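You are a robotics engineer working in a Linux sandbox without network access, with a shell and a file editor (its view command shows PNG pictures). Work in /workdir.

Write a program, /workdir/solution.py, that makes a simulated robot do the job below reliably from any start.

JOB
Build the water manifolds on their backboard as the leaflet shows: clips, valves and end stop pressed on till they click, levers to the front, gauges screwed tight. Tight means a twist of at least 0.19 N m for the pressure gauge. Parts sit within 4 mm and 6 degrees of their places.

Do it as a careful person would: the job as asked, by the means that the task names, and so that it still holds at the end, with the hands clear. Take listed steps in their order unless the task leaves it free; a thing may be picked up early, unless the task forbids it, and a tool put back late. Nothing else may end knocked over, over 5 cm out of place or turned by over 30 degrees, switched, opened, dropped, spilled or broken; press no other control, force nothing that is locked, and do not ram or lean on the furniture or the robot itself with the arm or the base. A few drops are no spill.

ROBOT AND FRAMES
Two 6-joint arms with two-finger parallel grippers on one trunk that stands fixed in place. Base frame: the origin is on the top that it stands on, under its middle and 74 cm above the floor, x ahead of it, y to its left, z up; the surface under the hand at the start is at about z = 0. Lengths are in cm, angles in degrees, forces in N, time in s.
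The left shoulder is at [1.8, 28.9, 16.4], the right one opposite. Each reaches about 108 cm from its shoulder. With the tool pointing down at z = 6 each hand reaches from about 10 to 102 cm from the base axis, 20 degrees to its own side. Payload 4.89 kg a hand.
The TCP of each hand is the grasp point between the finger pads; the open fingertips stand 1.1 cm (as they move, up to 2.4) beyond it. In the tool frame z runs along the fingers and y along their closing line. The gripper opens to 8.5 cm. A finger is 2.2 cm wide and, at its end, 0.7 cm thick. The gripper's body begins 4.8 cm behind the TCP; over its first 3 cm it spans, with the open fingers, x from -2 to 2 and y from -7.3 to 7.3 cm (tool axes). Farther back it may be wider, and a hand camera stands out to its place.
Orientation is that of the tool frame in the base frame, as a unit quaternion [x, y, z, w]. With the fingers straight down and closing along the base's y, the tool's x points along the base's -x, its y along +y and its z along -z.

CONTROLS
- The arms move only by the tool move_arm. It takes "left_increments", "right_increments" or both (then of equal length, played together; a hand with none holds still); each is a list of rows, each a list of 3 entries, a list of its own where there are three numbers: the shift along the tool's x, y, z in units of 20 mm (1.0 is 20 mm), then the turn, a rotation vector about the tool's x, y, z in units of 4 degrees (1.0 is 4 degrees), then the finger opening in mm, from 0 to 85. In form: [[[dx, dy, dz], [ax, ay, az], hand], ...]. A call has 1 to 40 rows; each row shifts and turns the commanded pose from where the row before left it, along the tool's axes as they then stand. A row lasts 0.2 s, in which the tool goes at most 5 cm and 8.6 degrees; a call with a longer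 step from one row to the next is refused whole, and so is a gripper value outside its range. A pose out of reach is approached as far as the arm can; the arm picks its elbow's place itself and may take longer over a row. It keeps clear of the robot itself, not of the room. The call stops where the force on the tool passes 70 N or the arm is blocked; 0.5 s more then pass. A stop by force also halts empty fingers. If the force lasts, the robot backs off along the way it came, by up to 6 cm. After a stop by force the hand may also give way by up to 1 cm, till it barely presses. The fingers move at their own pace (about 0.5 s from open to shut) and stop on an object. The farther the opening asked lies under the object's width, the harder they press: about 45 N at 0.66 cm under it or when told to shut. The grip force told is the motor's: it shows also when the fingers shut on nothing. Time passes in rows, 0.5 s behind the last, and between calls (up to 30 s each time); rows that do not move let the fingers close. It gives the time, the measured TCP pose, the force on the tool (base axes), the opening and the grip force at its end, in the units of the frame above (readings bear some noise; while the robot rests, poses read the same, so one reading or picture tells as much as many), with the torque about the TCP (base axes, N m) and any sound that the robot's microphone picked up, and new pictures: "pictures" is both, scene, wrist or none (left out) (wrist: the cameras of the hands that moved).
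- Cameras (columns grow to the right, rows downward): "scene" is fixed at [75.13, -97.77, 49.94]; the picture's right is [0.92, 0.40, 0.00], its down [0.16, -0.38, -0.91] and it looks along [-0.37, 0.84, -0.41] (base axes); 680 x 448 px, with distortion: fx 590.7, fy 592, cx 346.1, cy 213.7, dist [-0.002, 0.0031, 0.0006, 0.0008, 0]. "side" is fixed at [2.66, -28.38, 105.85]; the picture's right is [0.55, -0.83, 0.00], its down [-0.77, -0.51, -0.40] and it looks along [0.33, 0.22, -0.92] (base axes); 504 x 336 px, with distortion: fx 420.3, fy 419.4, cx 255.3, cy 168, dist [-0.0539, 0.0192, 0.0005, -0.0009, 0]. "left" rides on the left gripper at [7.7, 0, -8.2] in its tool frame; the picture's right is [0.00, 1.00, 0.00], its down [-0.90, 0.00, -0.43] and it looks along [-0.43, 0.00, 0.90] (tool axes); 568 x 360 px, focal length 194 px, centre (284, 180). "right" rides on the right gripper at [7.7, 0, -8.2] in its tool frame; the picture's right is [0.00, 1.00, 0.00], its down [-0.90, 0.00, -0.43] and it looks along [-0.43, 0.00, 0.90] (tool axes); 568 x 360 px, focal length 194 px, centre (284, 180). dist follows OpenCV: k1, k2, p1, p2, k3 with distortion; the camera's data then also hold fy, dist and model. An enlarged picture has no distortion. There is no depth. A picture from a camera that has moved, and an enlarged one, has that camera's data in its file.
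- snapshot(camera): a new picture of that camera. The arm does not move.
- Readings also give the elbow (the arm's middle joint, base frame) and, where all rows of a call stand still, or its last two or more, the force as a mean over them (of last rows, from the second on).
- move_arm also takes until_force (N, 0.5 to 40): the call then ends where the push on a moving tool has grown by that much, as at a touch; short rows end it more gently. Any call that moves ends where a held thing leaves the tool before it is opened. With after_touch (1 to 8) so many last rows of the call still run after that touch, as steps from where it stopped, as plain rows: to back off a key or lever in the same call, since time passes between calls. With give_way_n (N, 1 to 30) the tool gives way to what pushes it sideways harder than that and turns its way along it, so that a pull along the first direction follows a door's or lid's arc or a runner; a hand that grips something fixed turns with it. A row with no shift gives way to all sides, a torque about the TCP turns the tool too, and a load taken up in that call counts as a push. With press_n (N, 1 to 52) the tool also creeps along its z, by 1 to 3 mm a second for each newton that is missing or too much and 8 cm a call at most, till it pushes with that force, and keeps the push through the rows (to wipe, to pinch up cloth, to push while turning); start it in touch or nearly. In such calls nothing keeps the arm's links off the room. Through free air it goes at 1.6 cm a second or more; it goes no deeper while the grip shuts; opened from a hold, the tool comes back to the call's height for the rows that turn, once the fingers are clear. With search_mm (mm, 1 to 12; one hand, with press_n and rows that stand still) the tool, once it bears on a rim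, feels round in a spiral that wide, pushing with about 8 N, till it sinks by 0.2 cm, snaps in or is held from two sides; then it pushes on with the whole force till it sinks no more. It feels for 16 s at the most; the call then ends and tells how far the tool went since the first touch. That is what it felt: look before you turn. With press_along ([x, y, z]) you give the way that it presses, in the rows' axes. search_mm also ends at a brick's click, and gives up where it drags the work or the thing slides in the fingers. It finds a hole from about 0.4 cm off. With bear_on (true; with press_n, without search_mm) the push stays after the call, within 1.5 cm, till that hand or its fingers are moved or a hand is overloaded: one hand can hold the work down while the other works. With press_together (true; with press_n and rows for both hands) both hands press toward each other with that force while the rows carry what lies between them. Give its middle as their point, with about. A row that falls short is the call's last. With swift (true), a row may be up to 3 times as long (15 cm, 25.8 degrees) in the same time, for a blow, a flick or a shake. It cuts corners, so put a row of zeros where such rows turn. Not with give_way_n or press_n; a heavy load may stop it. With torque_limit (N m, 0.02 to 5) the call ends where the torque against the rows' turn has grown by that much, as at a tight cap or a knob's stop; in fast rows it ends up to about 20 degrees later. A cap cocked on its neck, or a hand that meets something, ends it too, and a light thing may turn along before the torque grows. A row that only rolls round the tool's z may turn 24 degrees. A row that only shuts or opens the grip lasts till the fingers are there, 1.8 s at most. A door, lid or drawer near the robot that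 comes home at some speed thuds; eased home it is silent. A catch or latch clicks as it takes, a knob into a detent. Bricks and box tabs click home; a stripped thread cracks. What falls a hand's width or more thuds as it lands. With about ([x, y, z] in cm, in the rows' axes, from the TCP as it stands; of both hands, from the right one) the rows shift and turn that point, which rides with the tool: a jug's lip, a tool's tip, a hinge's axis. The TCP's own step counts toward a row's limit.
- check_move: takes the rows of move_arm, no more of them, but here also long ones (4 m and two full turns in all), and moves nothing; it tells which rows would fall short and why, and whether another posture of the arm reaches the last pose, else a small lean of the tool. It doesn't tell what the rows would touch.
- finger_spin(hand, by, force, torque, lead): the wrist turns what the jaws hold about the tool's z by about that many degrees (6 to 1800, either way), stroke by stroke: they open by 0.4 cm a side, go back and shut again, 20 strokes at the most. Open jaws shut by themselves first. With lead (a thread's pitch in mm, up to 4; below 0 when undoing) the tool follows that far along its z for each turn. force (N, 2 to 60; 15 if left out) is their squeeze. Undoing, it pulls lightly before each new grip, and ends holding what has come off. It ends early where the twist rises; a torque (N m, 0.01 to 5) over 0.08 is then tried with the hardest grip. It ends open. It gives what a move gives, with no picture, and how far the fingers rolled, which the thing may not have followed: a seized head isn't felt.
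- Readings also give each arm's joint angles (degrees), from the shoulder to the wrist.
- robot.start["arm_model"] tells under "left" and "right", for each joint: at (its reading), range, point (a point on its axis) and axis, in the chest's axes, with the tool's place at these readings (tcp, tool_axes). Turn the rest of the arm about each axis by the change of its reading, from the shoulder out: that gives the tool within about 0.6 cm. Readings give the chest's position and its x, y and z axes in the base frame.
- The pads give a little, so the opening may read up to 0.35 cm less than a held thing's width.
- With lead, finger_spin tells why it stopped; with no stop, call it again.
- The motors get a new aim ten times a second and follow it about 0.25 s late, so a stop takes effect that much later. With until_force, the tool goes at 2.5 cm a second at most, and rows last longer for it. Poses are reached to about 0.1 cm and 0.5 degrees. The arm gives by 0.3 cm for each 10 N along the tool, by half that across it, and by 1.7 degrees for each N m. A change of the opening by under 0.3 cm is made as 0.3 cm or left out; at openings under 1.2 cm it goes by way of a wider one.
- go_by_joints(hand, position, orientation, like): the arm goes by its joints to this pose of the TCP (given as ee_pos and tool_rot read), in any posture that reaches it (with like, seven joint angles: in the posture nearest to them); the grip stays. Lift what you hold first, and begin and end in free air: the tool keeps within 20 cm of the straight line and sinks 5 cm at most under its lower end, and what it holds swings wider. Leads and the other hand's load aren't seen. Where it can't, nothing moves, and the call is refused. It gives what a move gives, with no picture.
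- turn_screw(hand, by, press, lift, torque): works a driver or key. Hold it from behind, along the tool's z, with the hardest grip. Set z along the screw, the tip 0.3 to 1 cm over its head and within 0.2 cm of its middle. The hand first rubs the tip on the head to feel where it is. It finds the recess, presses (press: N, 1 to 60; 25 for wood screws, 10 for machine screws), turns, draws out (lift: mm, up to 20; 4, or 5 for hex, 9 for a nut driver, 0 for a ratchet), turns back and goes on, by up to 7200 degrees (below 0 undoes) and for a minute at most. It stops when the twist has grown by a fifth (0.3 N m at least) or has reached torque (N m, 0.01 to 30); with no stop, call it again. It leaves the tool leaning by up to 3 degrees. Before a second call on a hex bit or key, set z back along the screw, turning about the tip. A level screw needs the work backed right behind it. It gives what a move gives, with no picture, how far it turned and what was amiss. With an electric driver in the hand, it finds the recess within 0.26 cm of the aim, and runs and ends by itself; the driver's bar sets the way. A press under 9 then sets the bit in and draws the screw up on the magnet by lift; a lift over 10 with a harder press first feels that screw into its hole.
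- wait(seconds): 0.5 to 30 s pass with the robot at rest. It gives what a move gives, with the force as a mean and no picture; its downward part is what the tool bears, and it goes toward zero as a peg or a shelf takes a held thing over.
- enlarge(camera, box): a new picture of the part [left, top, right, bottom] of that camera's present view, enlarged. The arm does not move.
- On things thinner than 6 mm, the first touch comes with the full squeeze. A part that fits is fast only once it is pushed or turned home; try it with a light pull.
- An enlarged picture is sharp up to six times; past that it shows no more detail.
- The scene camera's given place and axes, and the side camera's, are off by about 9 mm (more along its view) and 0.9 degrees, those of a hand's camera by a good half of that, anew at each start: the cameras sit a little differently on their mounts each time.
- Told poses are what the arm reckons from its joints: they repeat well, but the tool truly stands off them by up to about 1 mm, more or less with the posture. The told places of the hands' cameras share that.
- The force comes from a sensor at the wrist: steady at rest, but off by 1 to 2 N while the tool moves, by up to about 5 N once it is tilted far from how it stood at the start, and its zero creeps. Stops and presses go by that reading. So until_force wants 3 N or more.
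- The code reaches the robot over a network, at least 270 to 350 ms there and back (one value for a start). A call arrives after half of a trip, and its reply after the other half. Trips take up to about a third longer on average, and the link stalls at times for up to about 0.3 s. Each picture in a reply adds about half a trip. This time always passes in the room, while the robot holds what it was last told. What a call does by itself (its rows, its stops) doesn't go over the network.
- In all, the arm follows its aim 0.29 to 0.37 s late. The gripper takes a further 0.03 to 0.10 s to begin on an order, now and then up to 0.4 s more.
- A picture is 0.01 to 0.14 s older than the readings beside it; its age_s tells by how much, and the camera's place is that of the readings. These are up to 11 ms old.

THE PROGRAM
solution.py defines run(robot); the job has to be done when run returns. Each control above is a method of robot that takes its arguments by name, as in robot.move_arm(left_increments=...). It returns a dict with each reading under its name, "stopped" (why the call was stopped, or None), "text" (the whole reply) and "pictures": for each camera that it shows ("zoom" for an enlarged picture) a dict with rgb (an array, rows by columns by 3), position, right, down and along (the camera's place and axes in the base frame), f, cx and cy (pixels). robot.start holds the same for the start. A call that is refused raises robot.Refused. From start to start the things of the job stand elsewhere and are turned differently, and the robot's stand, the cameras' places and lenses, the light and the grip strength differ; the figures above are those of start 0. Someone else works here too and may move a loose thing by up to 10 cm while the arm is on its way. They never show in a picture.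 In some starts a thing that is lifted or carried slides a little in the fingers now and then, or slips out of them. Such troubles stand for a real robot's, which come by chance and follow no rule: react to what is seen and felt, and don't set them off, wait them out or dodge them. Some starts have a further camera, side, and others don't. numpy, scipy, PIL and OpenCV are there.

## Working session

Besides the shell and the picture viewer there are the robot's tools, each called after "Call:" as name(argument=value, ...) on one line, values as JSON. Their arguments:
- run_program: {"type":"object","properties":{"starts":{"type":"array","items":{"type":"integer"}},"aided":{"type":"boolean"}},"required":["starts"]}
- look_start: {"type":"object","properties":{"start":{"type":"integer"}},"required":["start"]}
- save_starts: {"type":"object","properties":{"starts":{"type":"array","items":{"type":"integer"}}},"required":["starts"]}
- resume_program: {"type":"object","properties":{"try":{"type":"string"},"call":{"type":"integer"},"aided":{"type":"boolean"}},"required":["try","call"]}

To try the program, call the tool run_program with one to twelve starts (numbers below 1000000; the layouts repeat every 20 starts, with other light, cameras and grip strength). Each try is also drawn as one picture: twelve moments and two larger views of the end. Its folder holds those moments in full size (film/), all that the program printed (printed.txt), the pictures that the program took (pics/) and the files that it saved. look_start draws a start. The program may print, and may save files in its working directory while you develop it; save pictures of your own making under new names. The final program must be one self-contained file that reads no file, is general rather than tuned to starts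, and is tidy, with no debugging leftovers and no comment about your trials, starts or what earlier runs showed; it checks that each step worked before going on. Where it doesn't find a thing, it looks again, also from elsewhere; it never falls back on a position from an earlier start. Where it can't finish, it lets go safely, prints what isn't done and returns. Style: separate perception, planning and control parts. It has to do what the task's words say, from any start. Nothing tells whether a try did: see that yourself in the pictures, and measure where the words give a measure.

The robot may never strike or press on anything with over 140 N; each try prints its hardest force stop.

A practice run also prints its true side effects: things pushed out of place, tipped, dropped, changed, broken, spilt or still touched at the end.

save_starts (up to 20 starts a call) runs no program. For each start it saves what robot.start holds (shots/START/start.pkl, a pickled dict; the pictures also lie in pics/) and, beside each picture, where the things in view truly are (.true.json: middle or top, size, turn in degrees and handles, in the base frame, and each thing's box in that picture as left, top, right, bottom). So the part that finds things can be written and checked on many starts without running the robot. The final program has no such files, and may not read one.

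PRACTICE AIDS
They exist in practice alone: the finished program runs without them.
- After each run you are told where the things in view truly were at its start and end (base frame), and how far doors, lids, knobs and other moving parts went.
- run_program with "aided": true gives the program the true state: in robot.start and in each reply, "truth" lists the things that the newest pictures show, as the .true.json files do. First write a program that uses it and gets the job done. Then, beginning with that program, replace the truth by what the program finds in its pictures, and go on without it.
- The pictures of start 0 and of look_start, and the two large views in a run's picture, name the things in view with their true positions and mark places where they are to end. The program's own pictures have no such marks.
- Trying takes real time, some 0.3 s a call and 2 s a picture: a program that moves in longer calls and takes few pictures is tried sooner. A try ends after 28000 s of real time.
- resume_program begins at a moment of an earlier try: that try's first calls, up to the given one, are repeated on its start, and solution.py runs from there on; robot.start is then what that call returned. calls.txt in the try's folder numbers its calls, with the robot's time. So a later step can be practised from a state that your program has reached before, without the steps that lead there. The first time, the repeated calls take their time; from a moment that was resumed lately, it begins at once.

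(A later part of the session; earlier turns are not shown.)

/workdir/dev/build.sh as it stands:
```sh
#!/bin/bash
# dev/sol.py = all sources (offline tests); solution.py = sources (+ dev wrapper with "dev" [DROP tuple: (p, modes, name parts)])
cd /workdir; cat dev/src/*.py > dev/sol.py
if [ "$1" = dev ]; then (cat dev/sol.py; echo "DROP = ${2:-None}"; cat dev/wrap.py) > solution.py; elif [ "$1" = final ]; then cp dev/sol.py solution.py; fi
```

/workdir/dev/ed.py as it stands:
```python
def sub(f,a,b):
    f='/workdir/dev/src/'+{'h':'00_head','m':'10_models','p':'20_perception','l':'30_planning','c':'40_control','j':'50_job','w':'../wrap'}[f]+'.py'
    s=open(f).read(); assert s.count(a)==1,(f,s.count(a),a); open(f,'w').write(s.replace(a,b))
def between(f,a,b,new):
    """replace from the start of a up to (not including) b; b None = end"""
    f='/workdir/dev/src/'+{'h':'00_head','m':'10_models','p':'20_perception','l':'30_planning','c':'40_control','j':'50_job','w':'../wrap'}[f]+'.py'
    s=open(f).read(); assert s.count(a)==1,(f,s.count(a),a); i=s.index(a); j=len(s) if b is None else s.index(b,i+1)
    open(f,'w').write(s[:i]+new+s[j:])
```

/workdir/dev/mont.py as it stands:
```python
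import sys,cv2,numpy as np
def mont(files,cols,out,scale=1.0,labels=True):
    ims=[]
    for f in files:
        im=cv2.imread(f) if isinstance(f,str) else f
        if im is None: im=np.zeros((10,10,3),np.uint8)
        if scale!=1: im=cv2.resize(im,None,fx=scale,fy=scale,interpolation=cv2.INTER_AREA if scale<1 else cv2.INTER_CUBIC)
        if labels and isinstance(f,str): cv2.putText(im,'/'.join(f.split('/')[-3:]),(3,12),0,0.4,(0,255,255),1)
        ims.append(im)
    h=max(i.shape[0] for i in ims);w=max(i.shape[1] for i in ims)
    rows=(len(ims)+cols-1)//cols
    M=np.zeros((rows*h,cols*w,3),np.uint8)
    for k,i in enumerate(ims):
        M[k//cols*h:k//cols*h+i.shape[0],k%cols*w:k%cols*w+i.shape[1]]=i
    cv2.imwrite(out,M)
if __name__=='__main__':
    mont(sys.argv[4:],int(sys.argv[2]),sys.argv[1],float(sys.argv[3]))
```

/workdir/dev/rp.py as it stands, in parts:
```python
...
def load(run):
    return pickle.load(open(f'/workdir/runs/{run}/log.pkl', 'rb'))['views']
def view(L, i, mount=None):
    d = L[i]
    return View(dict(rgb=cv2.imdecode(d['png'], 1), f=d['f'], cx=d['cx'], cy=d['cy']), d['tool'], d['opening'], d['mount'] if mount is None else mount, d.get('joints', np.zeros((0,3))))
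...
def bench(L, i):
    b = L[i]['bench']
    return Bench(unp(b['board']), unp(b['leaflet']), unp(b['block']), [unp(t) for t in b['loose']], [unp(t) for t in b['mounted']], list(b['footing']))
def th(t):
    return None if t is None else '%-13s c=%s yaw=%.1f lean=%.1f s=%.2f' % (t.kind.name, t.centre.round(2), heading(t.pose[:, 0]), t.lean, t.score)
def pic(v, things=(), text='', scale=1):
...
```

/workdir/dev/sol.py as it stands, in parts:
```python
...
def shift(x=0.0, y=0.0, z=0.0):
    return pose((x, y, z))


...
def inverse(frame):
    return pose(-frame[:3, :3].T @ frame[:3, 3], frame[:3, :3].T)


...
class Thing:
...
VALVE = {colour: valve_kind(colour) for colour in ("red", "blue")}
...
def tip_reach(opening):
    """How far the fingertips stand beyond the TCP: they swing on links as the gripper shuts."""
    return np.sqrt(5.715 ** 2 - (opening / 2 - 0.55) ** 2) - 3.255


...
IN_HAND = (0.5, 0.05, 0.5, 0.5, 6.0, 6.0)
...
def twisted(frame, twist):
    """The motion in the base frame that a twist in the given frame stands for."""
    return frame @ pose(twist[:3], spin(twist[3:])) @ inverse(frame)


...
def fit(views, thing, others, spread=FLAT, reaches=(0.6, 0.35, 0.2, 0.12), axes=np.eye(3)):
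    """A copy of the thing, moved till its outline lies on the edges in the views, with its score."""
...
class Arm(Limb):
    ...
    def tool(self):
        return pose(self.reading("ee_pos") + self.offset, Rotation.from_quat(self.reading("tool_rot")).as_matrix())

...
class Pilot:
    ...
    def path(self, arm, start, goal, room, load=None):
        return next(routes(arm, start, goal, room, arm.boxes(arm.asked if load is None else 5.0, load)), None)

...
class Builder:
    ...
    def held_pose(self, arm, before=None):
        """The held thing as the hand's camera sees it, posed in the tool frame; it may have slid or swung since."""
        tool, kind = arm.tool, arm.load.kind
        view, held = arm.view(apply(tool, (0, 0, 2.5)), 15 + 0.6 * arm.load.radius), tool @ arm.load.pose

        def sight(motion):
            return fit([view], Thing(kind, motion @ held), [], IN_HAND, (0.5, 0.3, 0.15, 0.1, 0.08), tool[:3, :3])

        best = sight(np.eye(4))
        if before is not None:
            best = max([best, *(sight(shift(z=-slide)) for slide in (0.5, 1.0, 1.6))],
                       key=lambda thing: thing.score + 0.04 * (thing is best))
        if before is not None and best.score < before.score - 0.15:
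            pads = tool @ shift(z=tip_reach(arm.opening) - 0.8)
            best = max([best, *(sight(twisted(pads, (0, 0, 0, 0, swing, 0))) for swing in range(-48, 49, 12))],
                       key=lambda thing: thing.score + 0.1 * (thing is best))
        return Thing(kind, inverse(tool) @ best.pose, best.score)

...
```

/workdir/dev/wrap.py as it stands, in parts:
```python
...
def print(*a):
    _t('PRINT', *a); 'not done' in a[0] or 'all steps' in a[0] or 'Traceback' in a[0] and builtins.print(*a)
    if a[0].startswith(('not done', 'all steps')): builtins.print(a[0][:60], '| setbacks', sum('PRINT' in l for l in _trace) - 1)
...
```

```bash
cd /workdir/dev; python3 - <<'E'
from rp import *
L=load('034_start57')
v0,v1=view(L,95),view(L,96)
b=bench(L,94); t=min([t for t in b.loose if t.kind is VALVE['blue']],key=lambda t:np.linalg.norm(t.centre-(51,41.6,2.9)))
ld=inverse(v0.tool)@t.pose; tool=v1.tool; held=tool@ld; pads=tool@shift(z=tip_reach(1.56)-.8); R=[]
for sw in range(-48,49,12):
    s=fit([v1],Thing(t.kind,twisted(pads,(0,0,0,0,sw,0))@held),[],IN_HAND,(0.5, 0.3, 0.15, 0.1, 0.08),tool[:3,:3]); print(sw,th(s)); R.append(s)
mont([pic(v0,[Thing(t.kind,v0.tool@ld)]),pic(v1,[max(R,key=lambda s:s.score)])],2,'m.png')
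E
```

```text
-48 blue valve    c=[ 21.85 -18.39  10.37] yaw=175.4 lean=41.7 s=0.22
-36 blue valve    c=[ 21.09 -18.67   9.78] yaw=177.9 lean=34.0 s=0.54
-24 blue valve    c=[ 20.95 -18.68   8.93] yaw=177.6 lean=21.3 s=0.69
-12 blue valve    c=[ 20.92 -18.69   8.88] yaw=177.6 lean=19.1 s=0.67
0 blue valve    c=[ 20.79 -18.72   8.72] yaw=177.8 lean=10.3 s=0.60
12 blue valve    c=[ 19.89 -18.86   8.79] yaw=177.7 lean=8.2 s=0.44
24 blue valve    c=[ 18.08 -19.44   8.86] yaw=175.7 lean=28.7 s=0.31
36 blue valve    c=[ 16.95 -19.81   9.21] yaw=171.2 lean=43.1 s=0.30
48 blue valve    c=[ 16.42 -19.97   9.51] yaw=168.8 lean=51.1 s=0.09
```

View /workdir/dev/m.png

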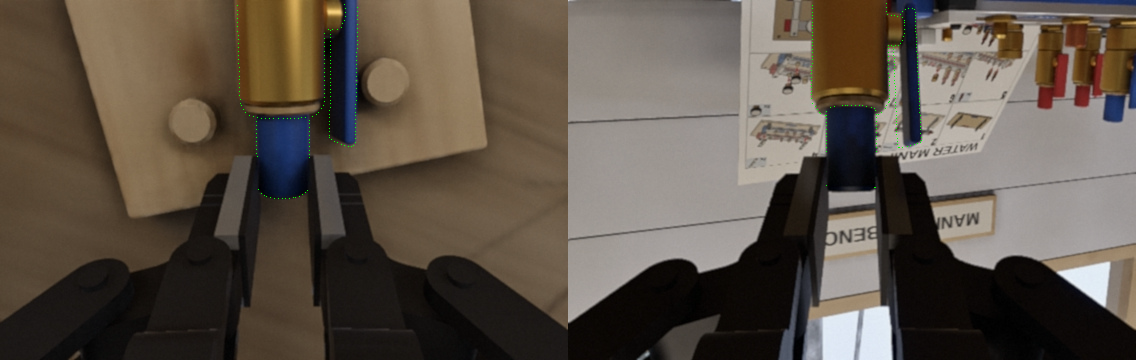

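```bash
cd /workdir && python3 - <<'E'
import sys; sys.path.insert(0,'dev')
from ed import *
sub('j', "key=lambda thing: thing.score + 0.1 * (thing is best))", "key=lambda thing: thing.score + 0.05 * (thing is best))")
E
dev/build.sh dev "(0.45, ('way','way','hover','hover','trough'), ('manifold','clip','valve','stop','gauge'))"
```

```text
(no output)
```

Call:
run_program(starts=[63,71,72,64], aided=true)

```text
start 63: the program ran to its end; ended at 1454 s after 750 calls; force stops 0; side effects: none; picture: runs/035_start63/film.png
truly, at the start (base frame, cm): hot manifold middle [27.5, -0.9, 2.8], turned -83.0 degrees; cold manifold middle [16.1, 13.3, 2.8], turned -96.0 degrees; saddle clip middle [33.4, -22.7, 1.1], turned -88.0 degrees; saddle clip middle [37.0, -30.4, 1.1], turned -105.0 degrees; ball valve middle [29.2, 37.7, 6.0], turned -60.0 degrees; ball valve middle [35.0, 37.7, 2.9], turned 103.0 degrees; ball valve middle [39.6, 43.6, 6.0], turned -60.0 degrees; ball valve middle [32.1, 32.5, 6.0], turned -60.0 degrees; ball valve middle [42.6, 38.4, 6.0], turned -60.0 degrees; end stop middle [34.8, 40.9, 3.3], turned -60.0 degrees; pressure gauge middle [24.1, -31.3, 2.1], turned -75.0 degrees; pressure gauge middle [31.0, -38.7, 2.1], turned -58.0 degrees; valve block middle [36.3, 38.3, 1.4], turned -60.0 degrees; manifold leaflet middle [60.1, -4.1, 13.3], turned -98.0 degrees
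truly, at the end (base frame, cm): hot manifold middle [43.8, 6.2, 5.7], turned -90.0 degrees; cold manifold middle [35.2, 6.2, 5.7], turned -90.0 degrees; saddle clip middle [39.5, 16.2, 5.7], turned 90.0 degrees; saddle clip middle [37.0, -30.4, 1.1], turned -105.0 degrees; ball valve middle [29.2, 37.7, 6.0], turned -60.0 degrees; ball valve middle [35.0, 37.7, 2.9], turned 103.0 degrees; ball valve middle [39.6, 43.6, 6.0], turned -60.0 degrees; ball valve middle [32.1, 32.5, 6.0], turned -60.0 degrees; ball valve middle [42.6, 38.4, 6.0], turned -60.0 degrees; end stop middle [34.8, 40.9, 3.3], turned -60.0 degrees; pressure gauge middle [24.1, -31.3, 2.1], turned -75.0 degrees; pressure gauge middle [31.0, -38.7, 2.1], turned -58.0 degrees; manifold leaflet middle [60.1, -4.1, 13.3], turned -98.0 degrees; valve block middle [36.3, 38.3, 1.4], turned -60.0 degrees
not done: left clip, right clip, red valve on outlet 1, red  | setbacks 25
cpu 260s views 131

start 71: the program ran to its end; ended at 2440 s after 1179 calls; force stops 0; side effects: none; picture: runs/035_start71/film.png
truly, at the start (base frame, cm): hot manifold middle [25.7, 2.5, 2.8], turned -95.0 degrees; cold manifold middle [15.0, 7.4, 2.8], turned -86.0 degrees; saddle clip middle [44.3, -18.7, 1.1], turned -92.0 degrees; saddle clip middle [45.8, -25.2, 1.1], turned -81.0 degrees; ball valve middle [25.0, 38.5, 6.0], turned -61.0 degrees; ball valve middle [33.1, 36.1, 6.0], turned -61.0 degrees; ball valve middle [35.5, 44.3, 6.0], turned -61.0 degrees; ball valve middle [27.8, 33.2, 6.0], turned -61.0 degrees; ball valve middle [38.4, 39.0, 6.0], turned -61.0 degrees; end stop middle [30.6, 41.6, 3.3], turned -61.0 degrees; pressure gauge middle [24.1, -37.4, 2.1], turned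 -57.0 degrees; pressure gauge middle [49.0, -33.8, 2.1], turned -115.0 degrees; manifold leaflet middle [62.2, 9.3, 13.3], turned -92.0 degrees; valve block middle [32.0, 38.9, 1.4], turned -61.0 degrees
truly, at the end (base frame, cm): hot manifold middle [43.8, 6.2, 5.7], turned -90.0 degrees; cold manifold middle [35.2, 6.2, 5.7], turned -90.0 degrees; saddle clip middle [39.5, 18.5, 7.1], turned -90.0 degrees; saddle clip middle [39.5, -8.5, 7.1], turned -90.0 degrees; ball valve middle [34.7, 9.0, 10.7], turned -90.0 degrees; ball valve middle [34.7, 14.0, 10.7], turned -91.0 degrees; ball valve middle [34.7, 4.0, 10.7], turned -90.0 degrees; ball valve middle [43.4, 14.0, 10.7], turned -91.0 degrees; ball valve middle [43.4, 9.0, 10.7], turned -90.0 degrees; end stop middle [43.8, 4.0, 8.0], turned -91.0 degrees; pressure gauge middle [43.8, -3.3, 8.6], turned -22.0 degrees; pressure gauge middle [35.2, -3.3, 8.6], turned -99.0 degrees; manifold leaflet middle [62.2, 9.3, 13.3], turned -92.0 degrees
all steps done and checked | setbacks 9
cpu 358s views 211

start 72: the program ran to its end; ended at 5897 s after 3127 calls; force stops 0; side effects: none; picture: runs/035_start72/film.png
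truly, at the start (base frame, cm): hot manifold middle [25.9, 4.3, 2.8], turned -90.0 degrees; cold manifold middle [15.1, 3.7, 2.8], turned -78.0 degrees; saddle clip middle [37.2, -18.5, 1.1], turned -68.0 degrees; saddle clip middle [41.4, -28.4, 1.1], turned -105.0 degrees; ball valve middle [27.4, 42.6, 6.0], turned -106.0 degrees; ball valve middle [31.5, 35.2, 6.0], turned -106.0 degrees; ball valve middle [39.0, 39.3, 6.0], turned -106.0 degrees; ball valve middle [25.8, 36.9, 6.0], turned -106.0 degrees; ball valve middle [42.2, 29.3, 1.1], turned -43.0 degrees; end stop middle [33.6, 40.8, 3.3], turned -106.0 degrees; pressure gauge middle [25.4, -28.2, 2.1], turned -104.0 degrees; pressure gauge middle [54.0, -30.9, 2.1], turned -107.0 degrees; manifold leaflet middle [62.4, 1.6, 13.3], turned -89.0 degrees; valve block middle [32.8, 37.9, 1.4], turned -106.0 degrees
truly, at the end (base frame, cm): hot manifold middle [43.8, 6.0, 5.7], turned -90.0 degrees; cold manifold middle [35.3, 6.1, 5.7], turned -90.0 degrees; saddle clip middle [39.5, -8.5, 7.1], turned 90.0 degrees; saddle clip middle [39.5, 18.5, 7.1], turned -90.0 degrees; ball valve middle [34.9, 8.9, 10.7], turned -90.0 degrees; ball valve middle [15.4, 39.7, 1.7], turned -33.0 degrees; ball valve middle [34.8, 13.9, 10.7], turned -90.0 degrees; ball valve middle [43.4, 13.8, 10.7], turned -90.0 degrees; ball valve middle [43.4, 8.8, 10.7], turned -90.0 degrees; end stop middle [43.8, 3.8, 8.0], turned 6.0 degrees; pressure gauge middle [25.4, -28.2, 2.1], turned -104.0 degrees; pressure gauge middle [54.0, -30.9, 2.1], turned -107.0 degrees; valve block middle [32.8, 38.1, 1.4], turned -106.0 degrees
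not done: blue valve on outlet 3, gauge on the hot manifold, | setbacks 33
cpu 1374s views 320

start 64: the program ran to its end; ended at 1988 s after 950 calls; force stops 0; side effects: none; picture: runs/035_start64/film.png
truly, at the start (base frame, cm): hot manifold middle [29.2, -16.4, 2.8], turned -45.0 degrees; cold manifold middle [17.2, -17.0, 2.8], turned -45.0 degrees; saddle clip middle [45.4, -34.0, 1.1], turned -70.0 degrees; saddle clip middle [59.0, -34.3, 1.1], turned -63.0 degrees; ball valve middle [10.9, 11.8, 6.0], turned -51.0 degrees; ball valve middle [19.4, 10.9, 6.0], turned -51.0 degrees; ball valve middle [20.2, 19.4, 6.0], turned -51.0 degrees; ball valve middle [14.8, 7.1, 6.0], turned -51.0 degrees; ball valve middle [24.0, 14.8, 6.0], turned -51.0 degrees; end stop middle [15.9, 15.9, 3.3], turned -51.0 degrees; pressure gauge middle [48.5, -43.4, 2.1], turned -15.0 degrees; pressure gauge middle [64.0, -48.1, 2.1], turned 33.0 degrees; manifold leaflet middle [54.0, 2.2, 13.3], turned -49.0 degrees; valve block middle [17.8, 13.5, 1.4], turned -51.0 degrees
truly, at the end (base frame, cm): hot manifold middle [40.8, -7.2, 5.7], turned -45.0 degrees; cold manifold middle [34.6, -13.1, 5.7], turned -45.0 degrees; saddle clip middle [29.0, -1.4, 7.1], turned -45.0 degrees; saddle clip middle [48.1, -20.5, 7.1], turned -45.0 degrees; ball valve middle [32.3, -11.4, 10.7], turned -46.0 degrees; ball valve middle [28.8, -7.8, 10.7], turned -45.0 degrees; ball valve middle [35.9, -15.0, 10.7], turned -45.0 degrees; ball valve middle [35.0, -2.0, 10.7], turned -45.0 degrees; ball valve middle [38.5, -5.5, 10.7], turned -45.0 degrees; end stop middle [42.4, -8.7, 8.0], turned -3.0 degrees; pressure gauge middle [41.3, -19.8, 8.6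], turned -48.0 degrees; pressure gauge middle [47.5, -13.9, 8.6], turned 92.0 degrees; manifold leaflet middle [54.0, 2.2, 13.3], turned -49.0 degrees; valve block middle [17.8, 13.6, 1.4], turned -50.0 degrees
all steps done and checked | setbacks 6
cpu 305s views 175
```

```bash
cd /workdir; for r in 63 72; do echo "# $r"; grep -e PRINT -e DROP -e DRAG -e put_down runs/035_start$r/trace.txt | sed 's/  */ /g; s/s=1.00//' | cut -c1-140 | awk '{k=$0; sub(/^\[[0-9]+ [0-9]+s\] /,"",k); if(k!=p) print; p=k}' | head -${N:-48}; done
```

```text
# 63
[160 280s] DROP cold manifold way at [ -6.14 -21.53 12.96]
[163 285s] PRINT cold manifold: the cold manifold slipped out of the fingers
[217 380s] PRINT left clip: the clip isn't where it was
[245 435s] DROP clip trough at [-13.05 -0.51 10.48]
[248 440s] PRINT left clip: the clip slipped out of the fingers
[279 503s] PRINT left clip: the fingers didn't shut on the clip
[750 1454s] PRINT not done: left clip, right clip, red valve on outlet 1, red valve on outlet 2, end stop on outlet 3, blue valve on outlet 
# 72
[142 280s] DROP hot manifold way at [ 0.77 1.24 12.72]
[145 284s] PRINT hot manifold: the hot manifold slipped out of the fingers
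[165 326s] PRINT hot manifold: the hot manifold isn't where it was
[235 454s] DROP cold manifold hover at [ 0.51 -4.05 7.41]
[238 459s] PRINT cold manifold: the cold manifold slipped out of the fingers
[312 614s] DROP clip hover at [-13.68 -0.04 10.49]
[315 619s] PRINT left clip: the clip slipped out of the fingers
[352 740s] put_down clip c=[19.49 20.97 1.42] yaw=-85.9 lean=73.7  tilt 17
[519 1077s] PRINT red valve on outlet 2: the red valve has swung in the fingers
[523 1089s] put_down red valve c=[19.48 24.97 1.76] yaw=2.4 lean=80.7  tilt 14
[552 1157s] PRINT red valve on outlet 2: the red valve slipped out of the fingers
[569 1189s] PRINT red valve on outlet 2: the red valve isn't where it was
[598 1265s] PRINT red valve on outlet 2: the red valve slipped out of the fingers
[630 1338s] put_down red valve c=[19.48 24.97 1.09] yaw=-119.9 lean=90.0  tilt 17
[656 1400s] put_down red valve c=[ 39.54 -27.01 1.1 ] yaw=-59.6 lean=90.1  tilt 15
[683 1467s] PRINT red valve on outlet 2: the red valve slipped out of the fingers
[724 1549s] put_down red valve c=[ 39.54 -31.01 4.2 ] yaw=144.2 lean=0.0  tilt 75
[806 1693s] DROP end stop hover at [ 0.92 4.98 10.99]
[809 1698s] PRINT end stop on outlet 3: the end stop slipped out of the fingers
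[838 1750s] PRINT end stop on outlet 3: the end stop has moved
[860 1788s] put_down end stop c=[ 39.54 -27.01 1.75] yaw=-165.3 lean=120.0  tilt 45
[888 1846s] PRINT end stop on outlet 3: the end stop slipped out of the fingers
[922 1903s] put_down end stop c=[ 39.54 -27.01 1.5 ] yaw=-143.5 lean=0.0  tilt 60
[947 1945s] PRINT end stop on outlet 3: the end stop slipped out of the fingers
[981 2000s] put_down end stop c=[ 39.54 -35.01 1.5 ] yaw=-149.9 lean=0.0  tilt 60
[1057 2140s] DROP blue valve way at [-16.13 -3.63 13.16]
[1060 2144s] PRINT blue valve on outlet 1: the blue valve slipped out of the fingers
[1165 2355s] PRINT blue valve on outlet 3: the blue valve slipped out of the fingers
[1359 2789s] PRINT blue valve on outlet 3: the fingers met something on the way to the blue valve
[1539 3098s] PRINT blue valve on outlet 3: the fingers didn't shut on the blue valve
[1571 3163s] PRINT blue valve on outlet 3: the blue valve isn't where it was
[1808 3574s] DRAG True blue valve c=[17.8 36.89 1.09] yaw=160.9 lean=90.0 s=0.48
[1832 3616s] PRINT blue valve on outlet 3: the blue valve isn't where it was
[1957 3855s] DRAG True blue valve c=[18.19 37.01 1.71] yaw=-19.2 lean=89.6 s=0.85
[1992 3908s] PRINT blue valve on outlet 3: the blue valve isn't where it was
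[2195 4230s] DRAG True blue valve c=[17.99 36.95 1.94] yaw=-15.7 lean=95.4 s=0.93
[2217 4273s] PRINT blue valve on outlet 3: the blue valve isn't where it was
[2518 4842s] DRAG True blue valve c=[18.14 37.25 2.1 ] yaw=-17.1 lean=93.2 s=0.91
[2539 4883s] PRINT blue valve on outlet 3: the blue valve isn't where it was
[2789 5311s] DRAG True blue valve c=[18.21 36.75 2.03] yaw=-17.9 lean=90.6 s=0.80
[2814 5354s] PRINT blue valve on outlet 3: the blue valve isn't where it was
[2974 5628s] PRINT blue valve on outlet 3: the fingers didn't shut on the blue valve
[3010 5691s] PRINT blue valve on outlet 3: the blue valve isn't where it was
[3126 5894s] PRINT blue valve on outlet 3: the fingers didn't shut on the blue valve
[3127 5897s] PRINT not done: blue valve on outlet 3, gauge on the hot manifold, gauge on the cold manifold
```

```bash
cd /workdir; wc -l dev/src/*.py dev/wrap.py; ls runs | tail -20
```

```text
   201 dev/src/00_head.py
   215 dev/src/10_models.py
   499 dev/src/20_perception.py
   495 dev/src/30_planning.py
   286 dev/src/40_control.py
   527 dev/src/50_job.py
   107 dev/wrap.py
  2330 total
031_start2
031_start4
032_start2
032_start4
033_start41
033_start42
033_start46
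033_start47
033_start49
033_start50
034_start48
034_start53
034_start55
034_start56
034_start57
034_start58
035_start63
035_start64
035_start71
035_start72
```

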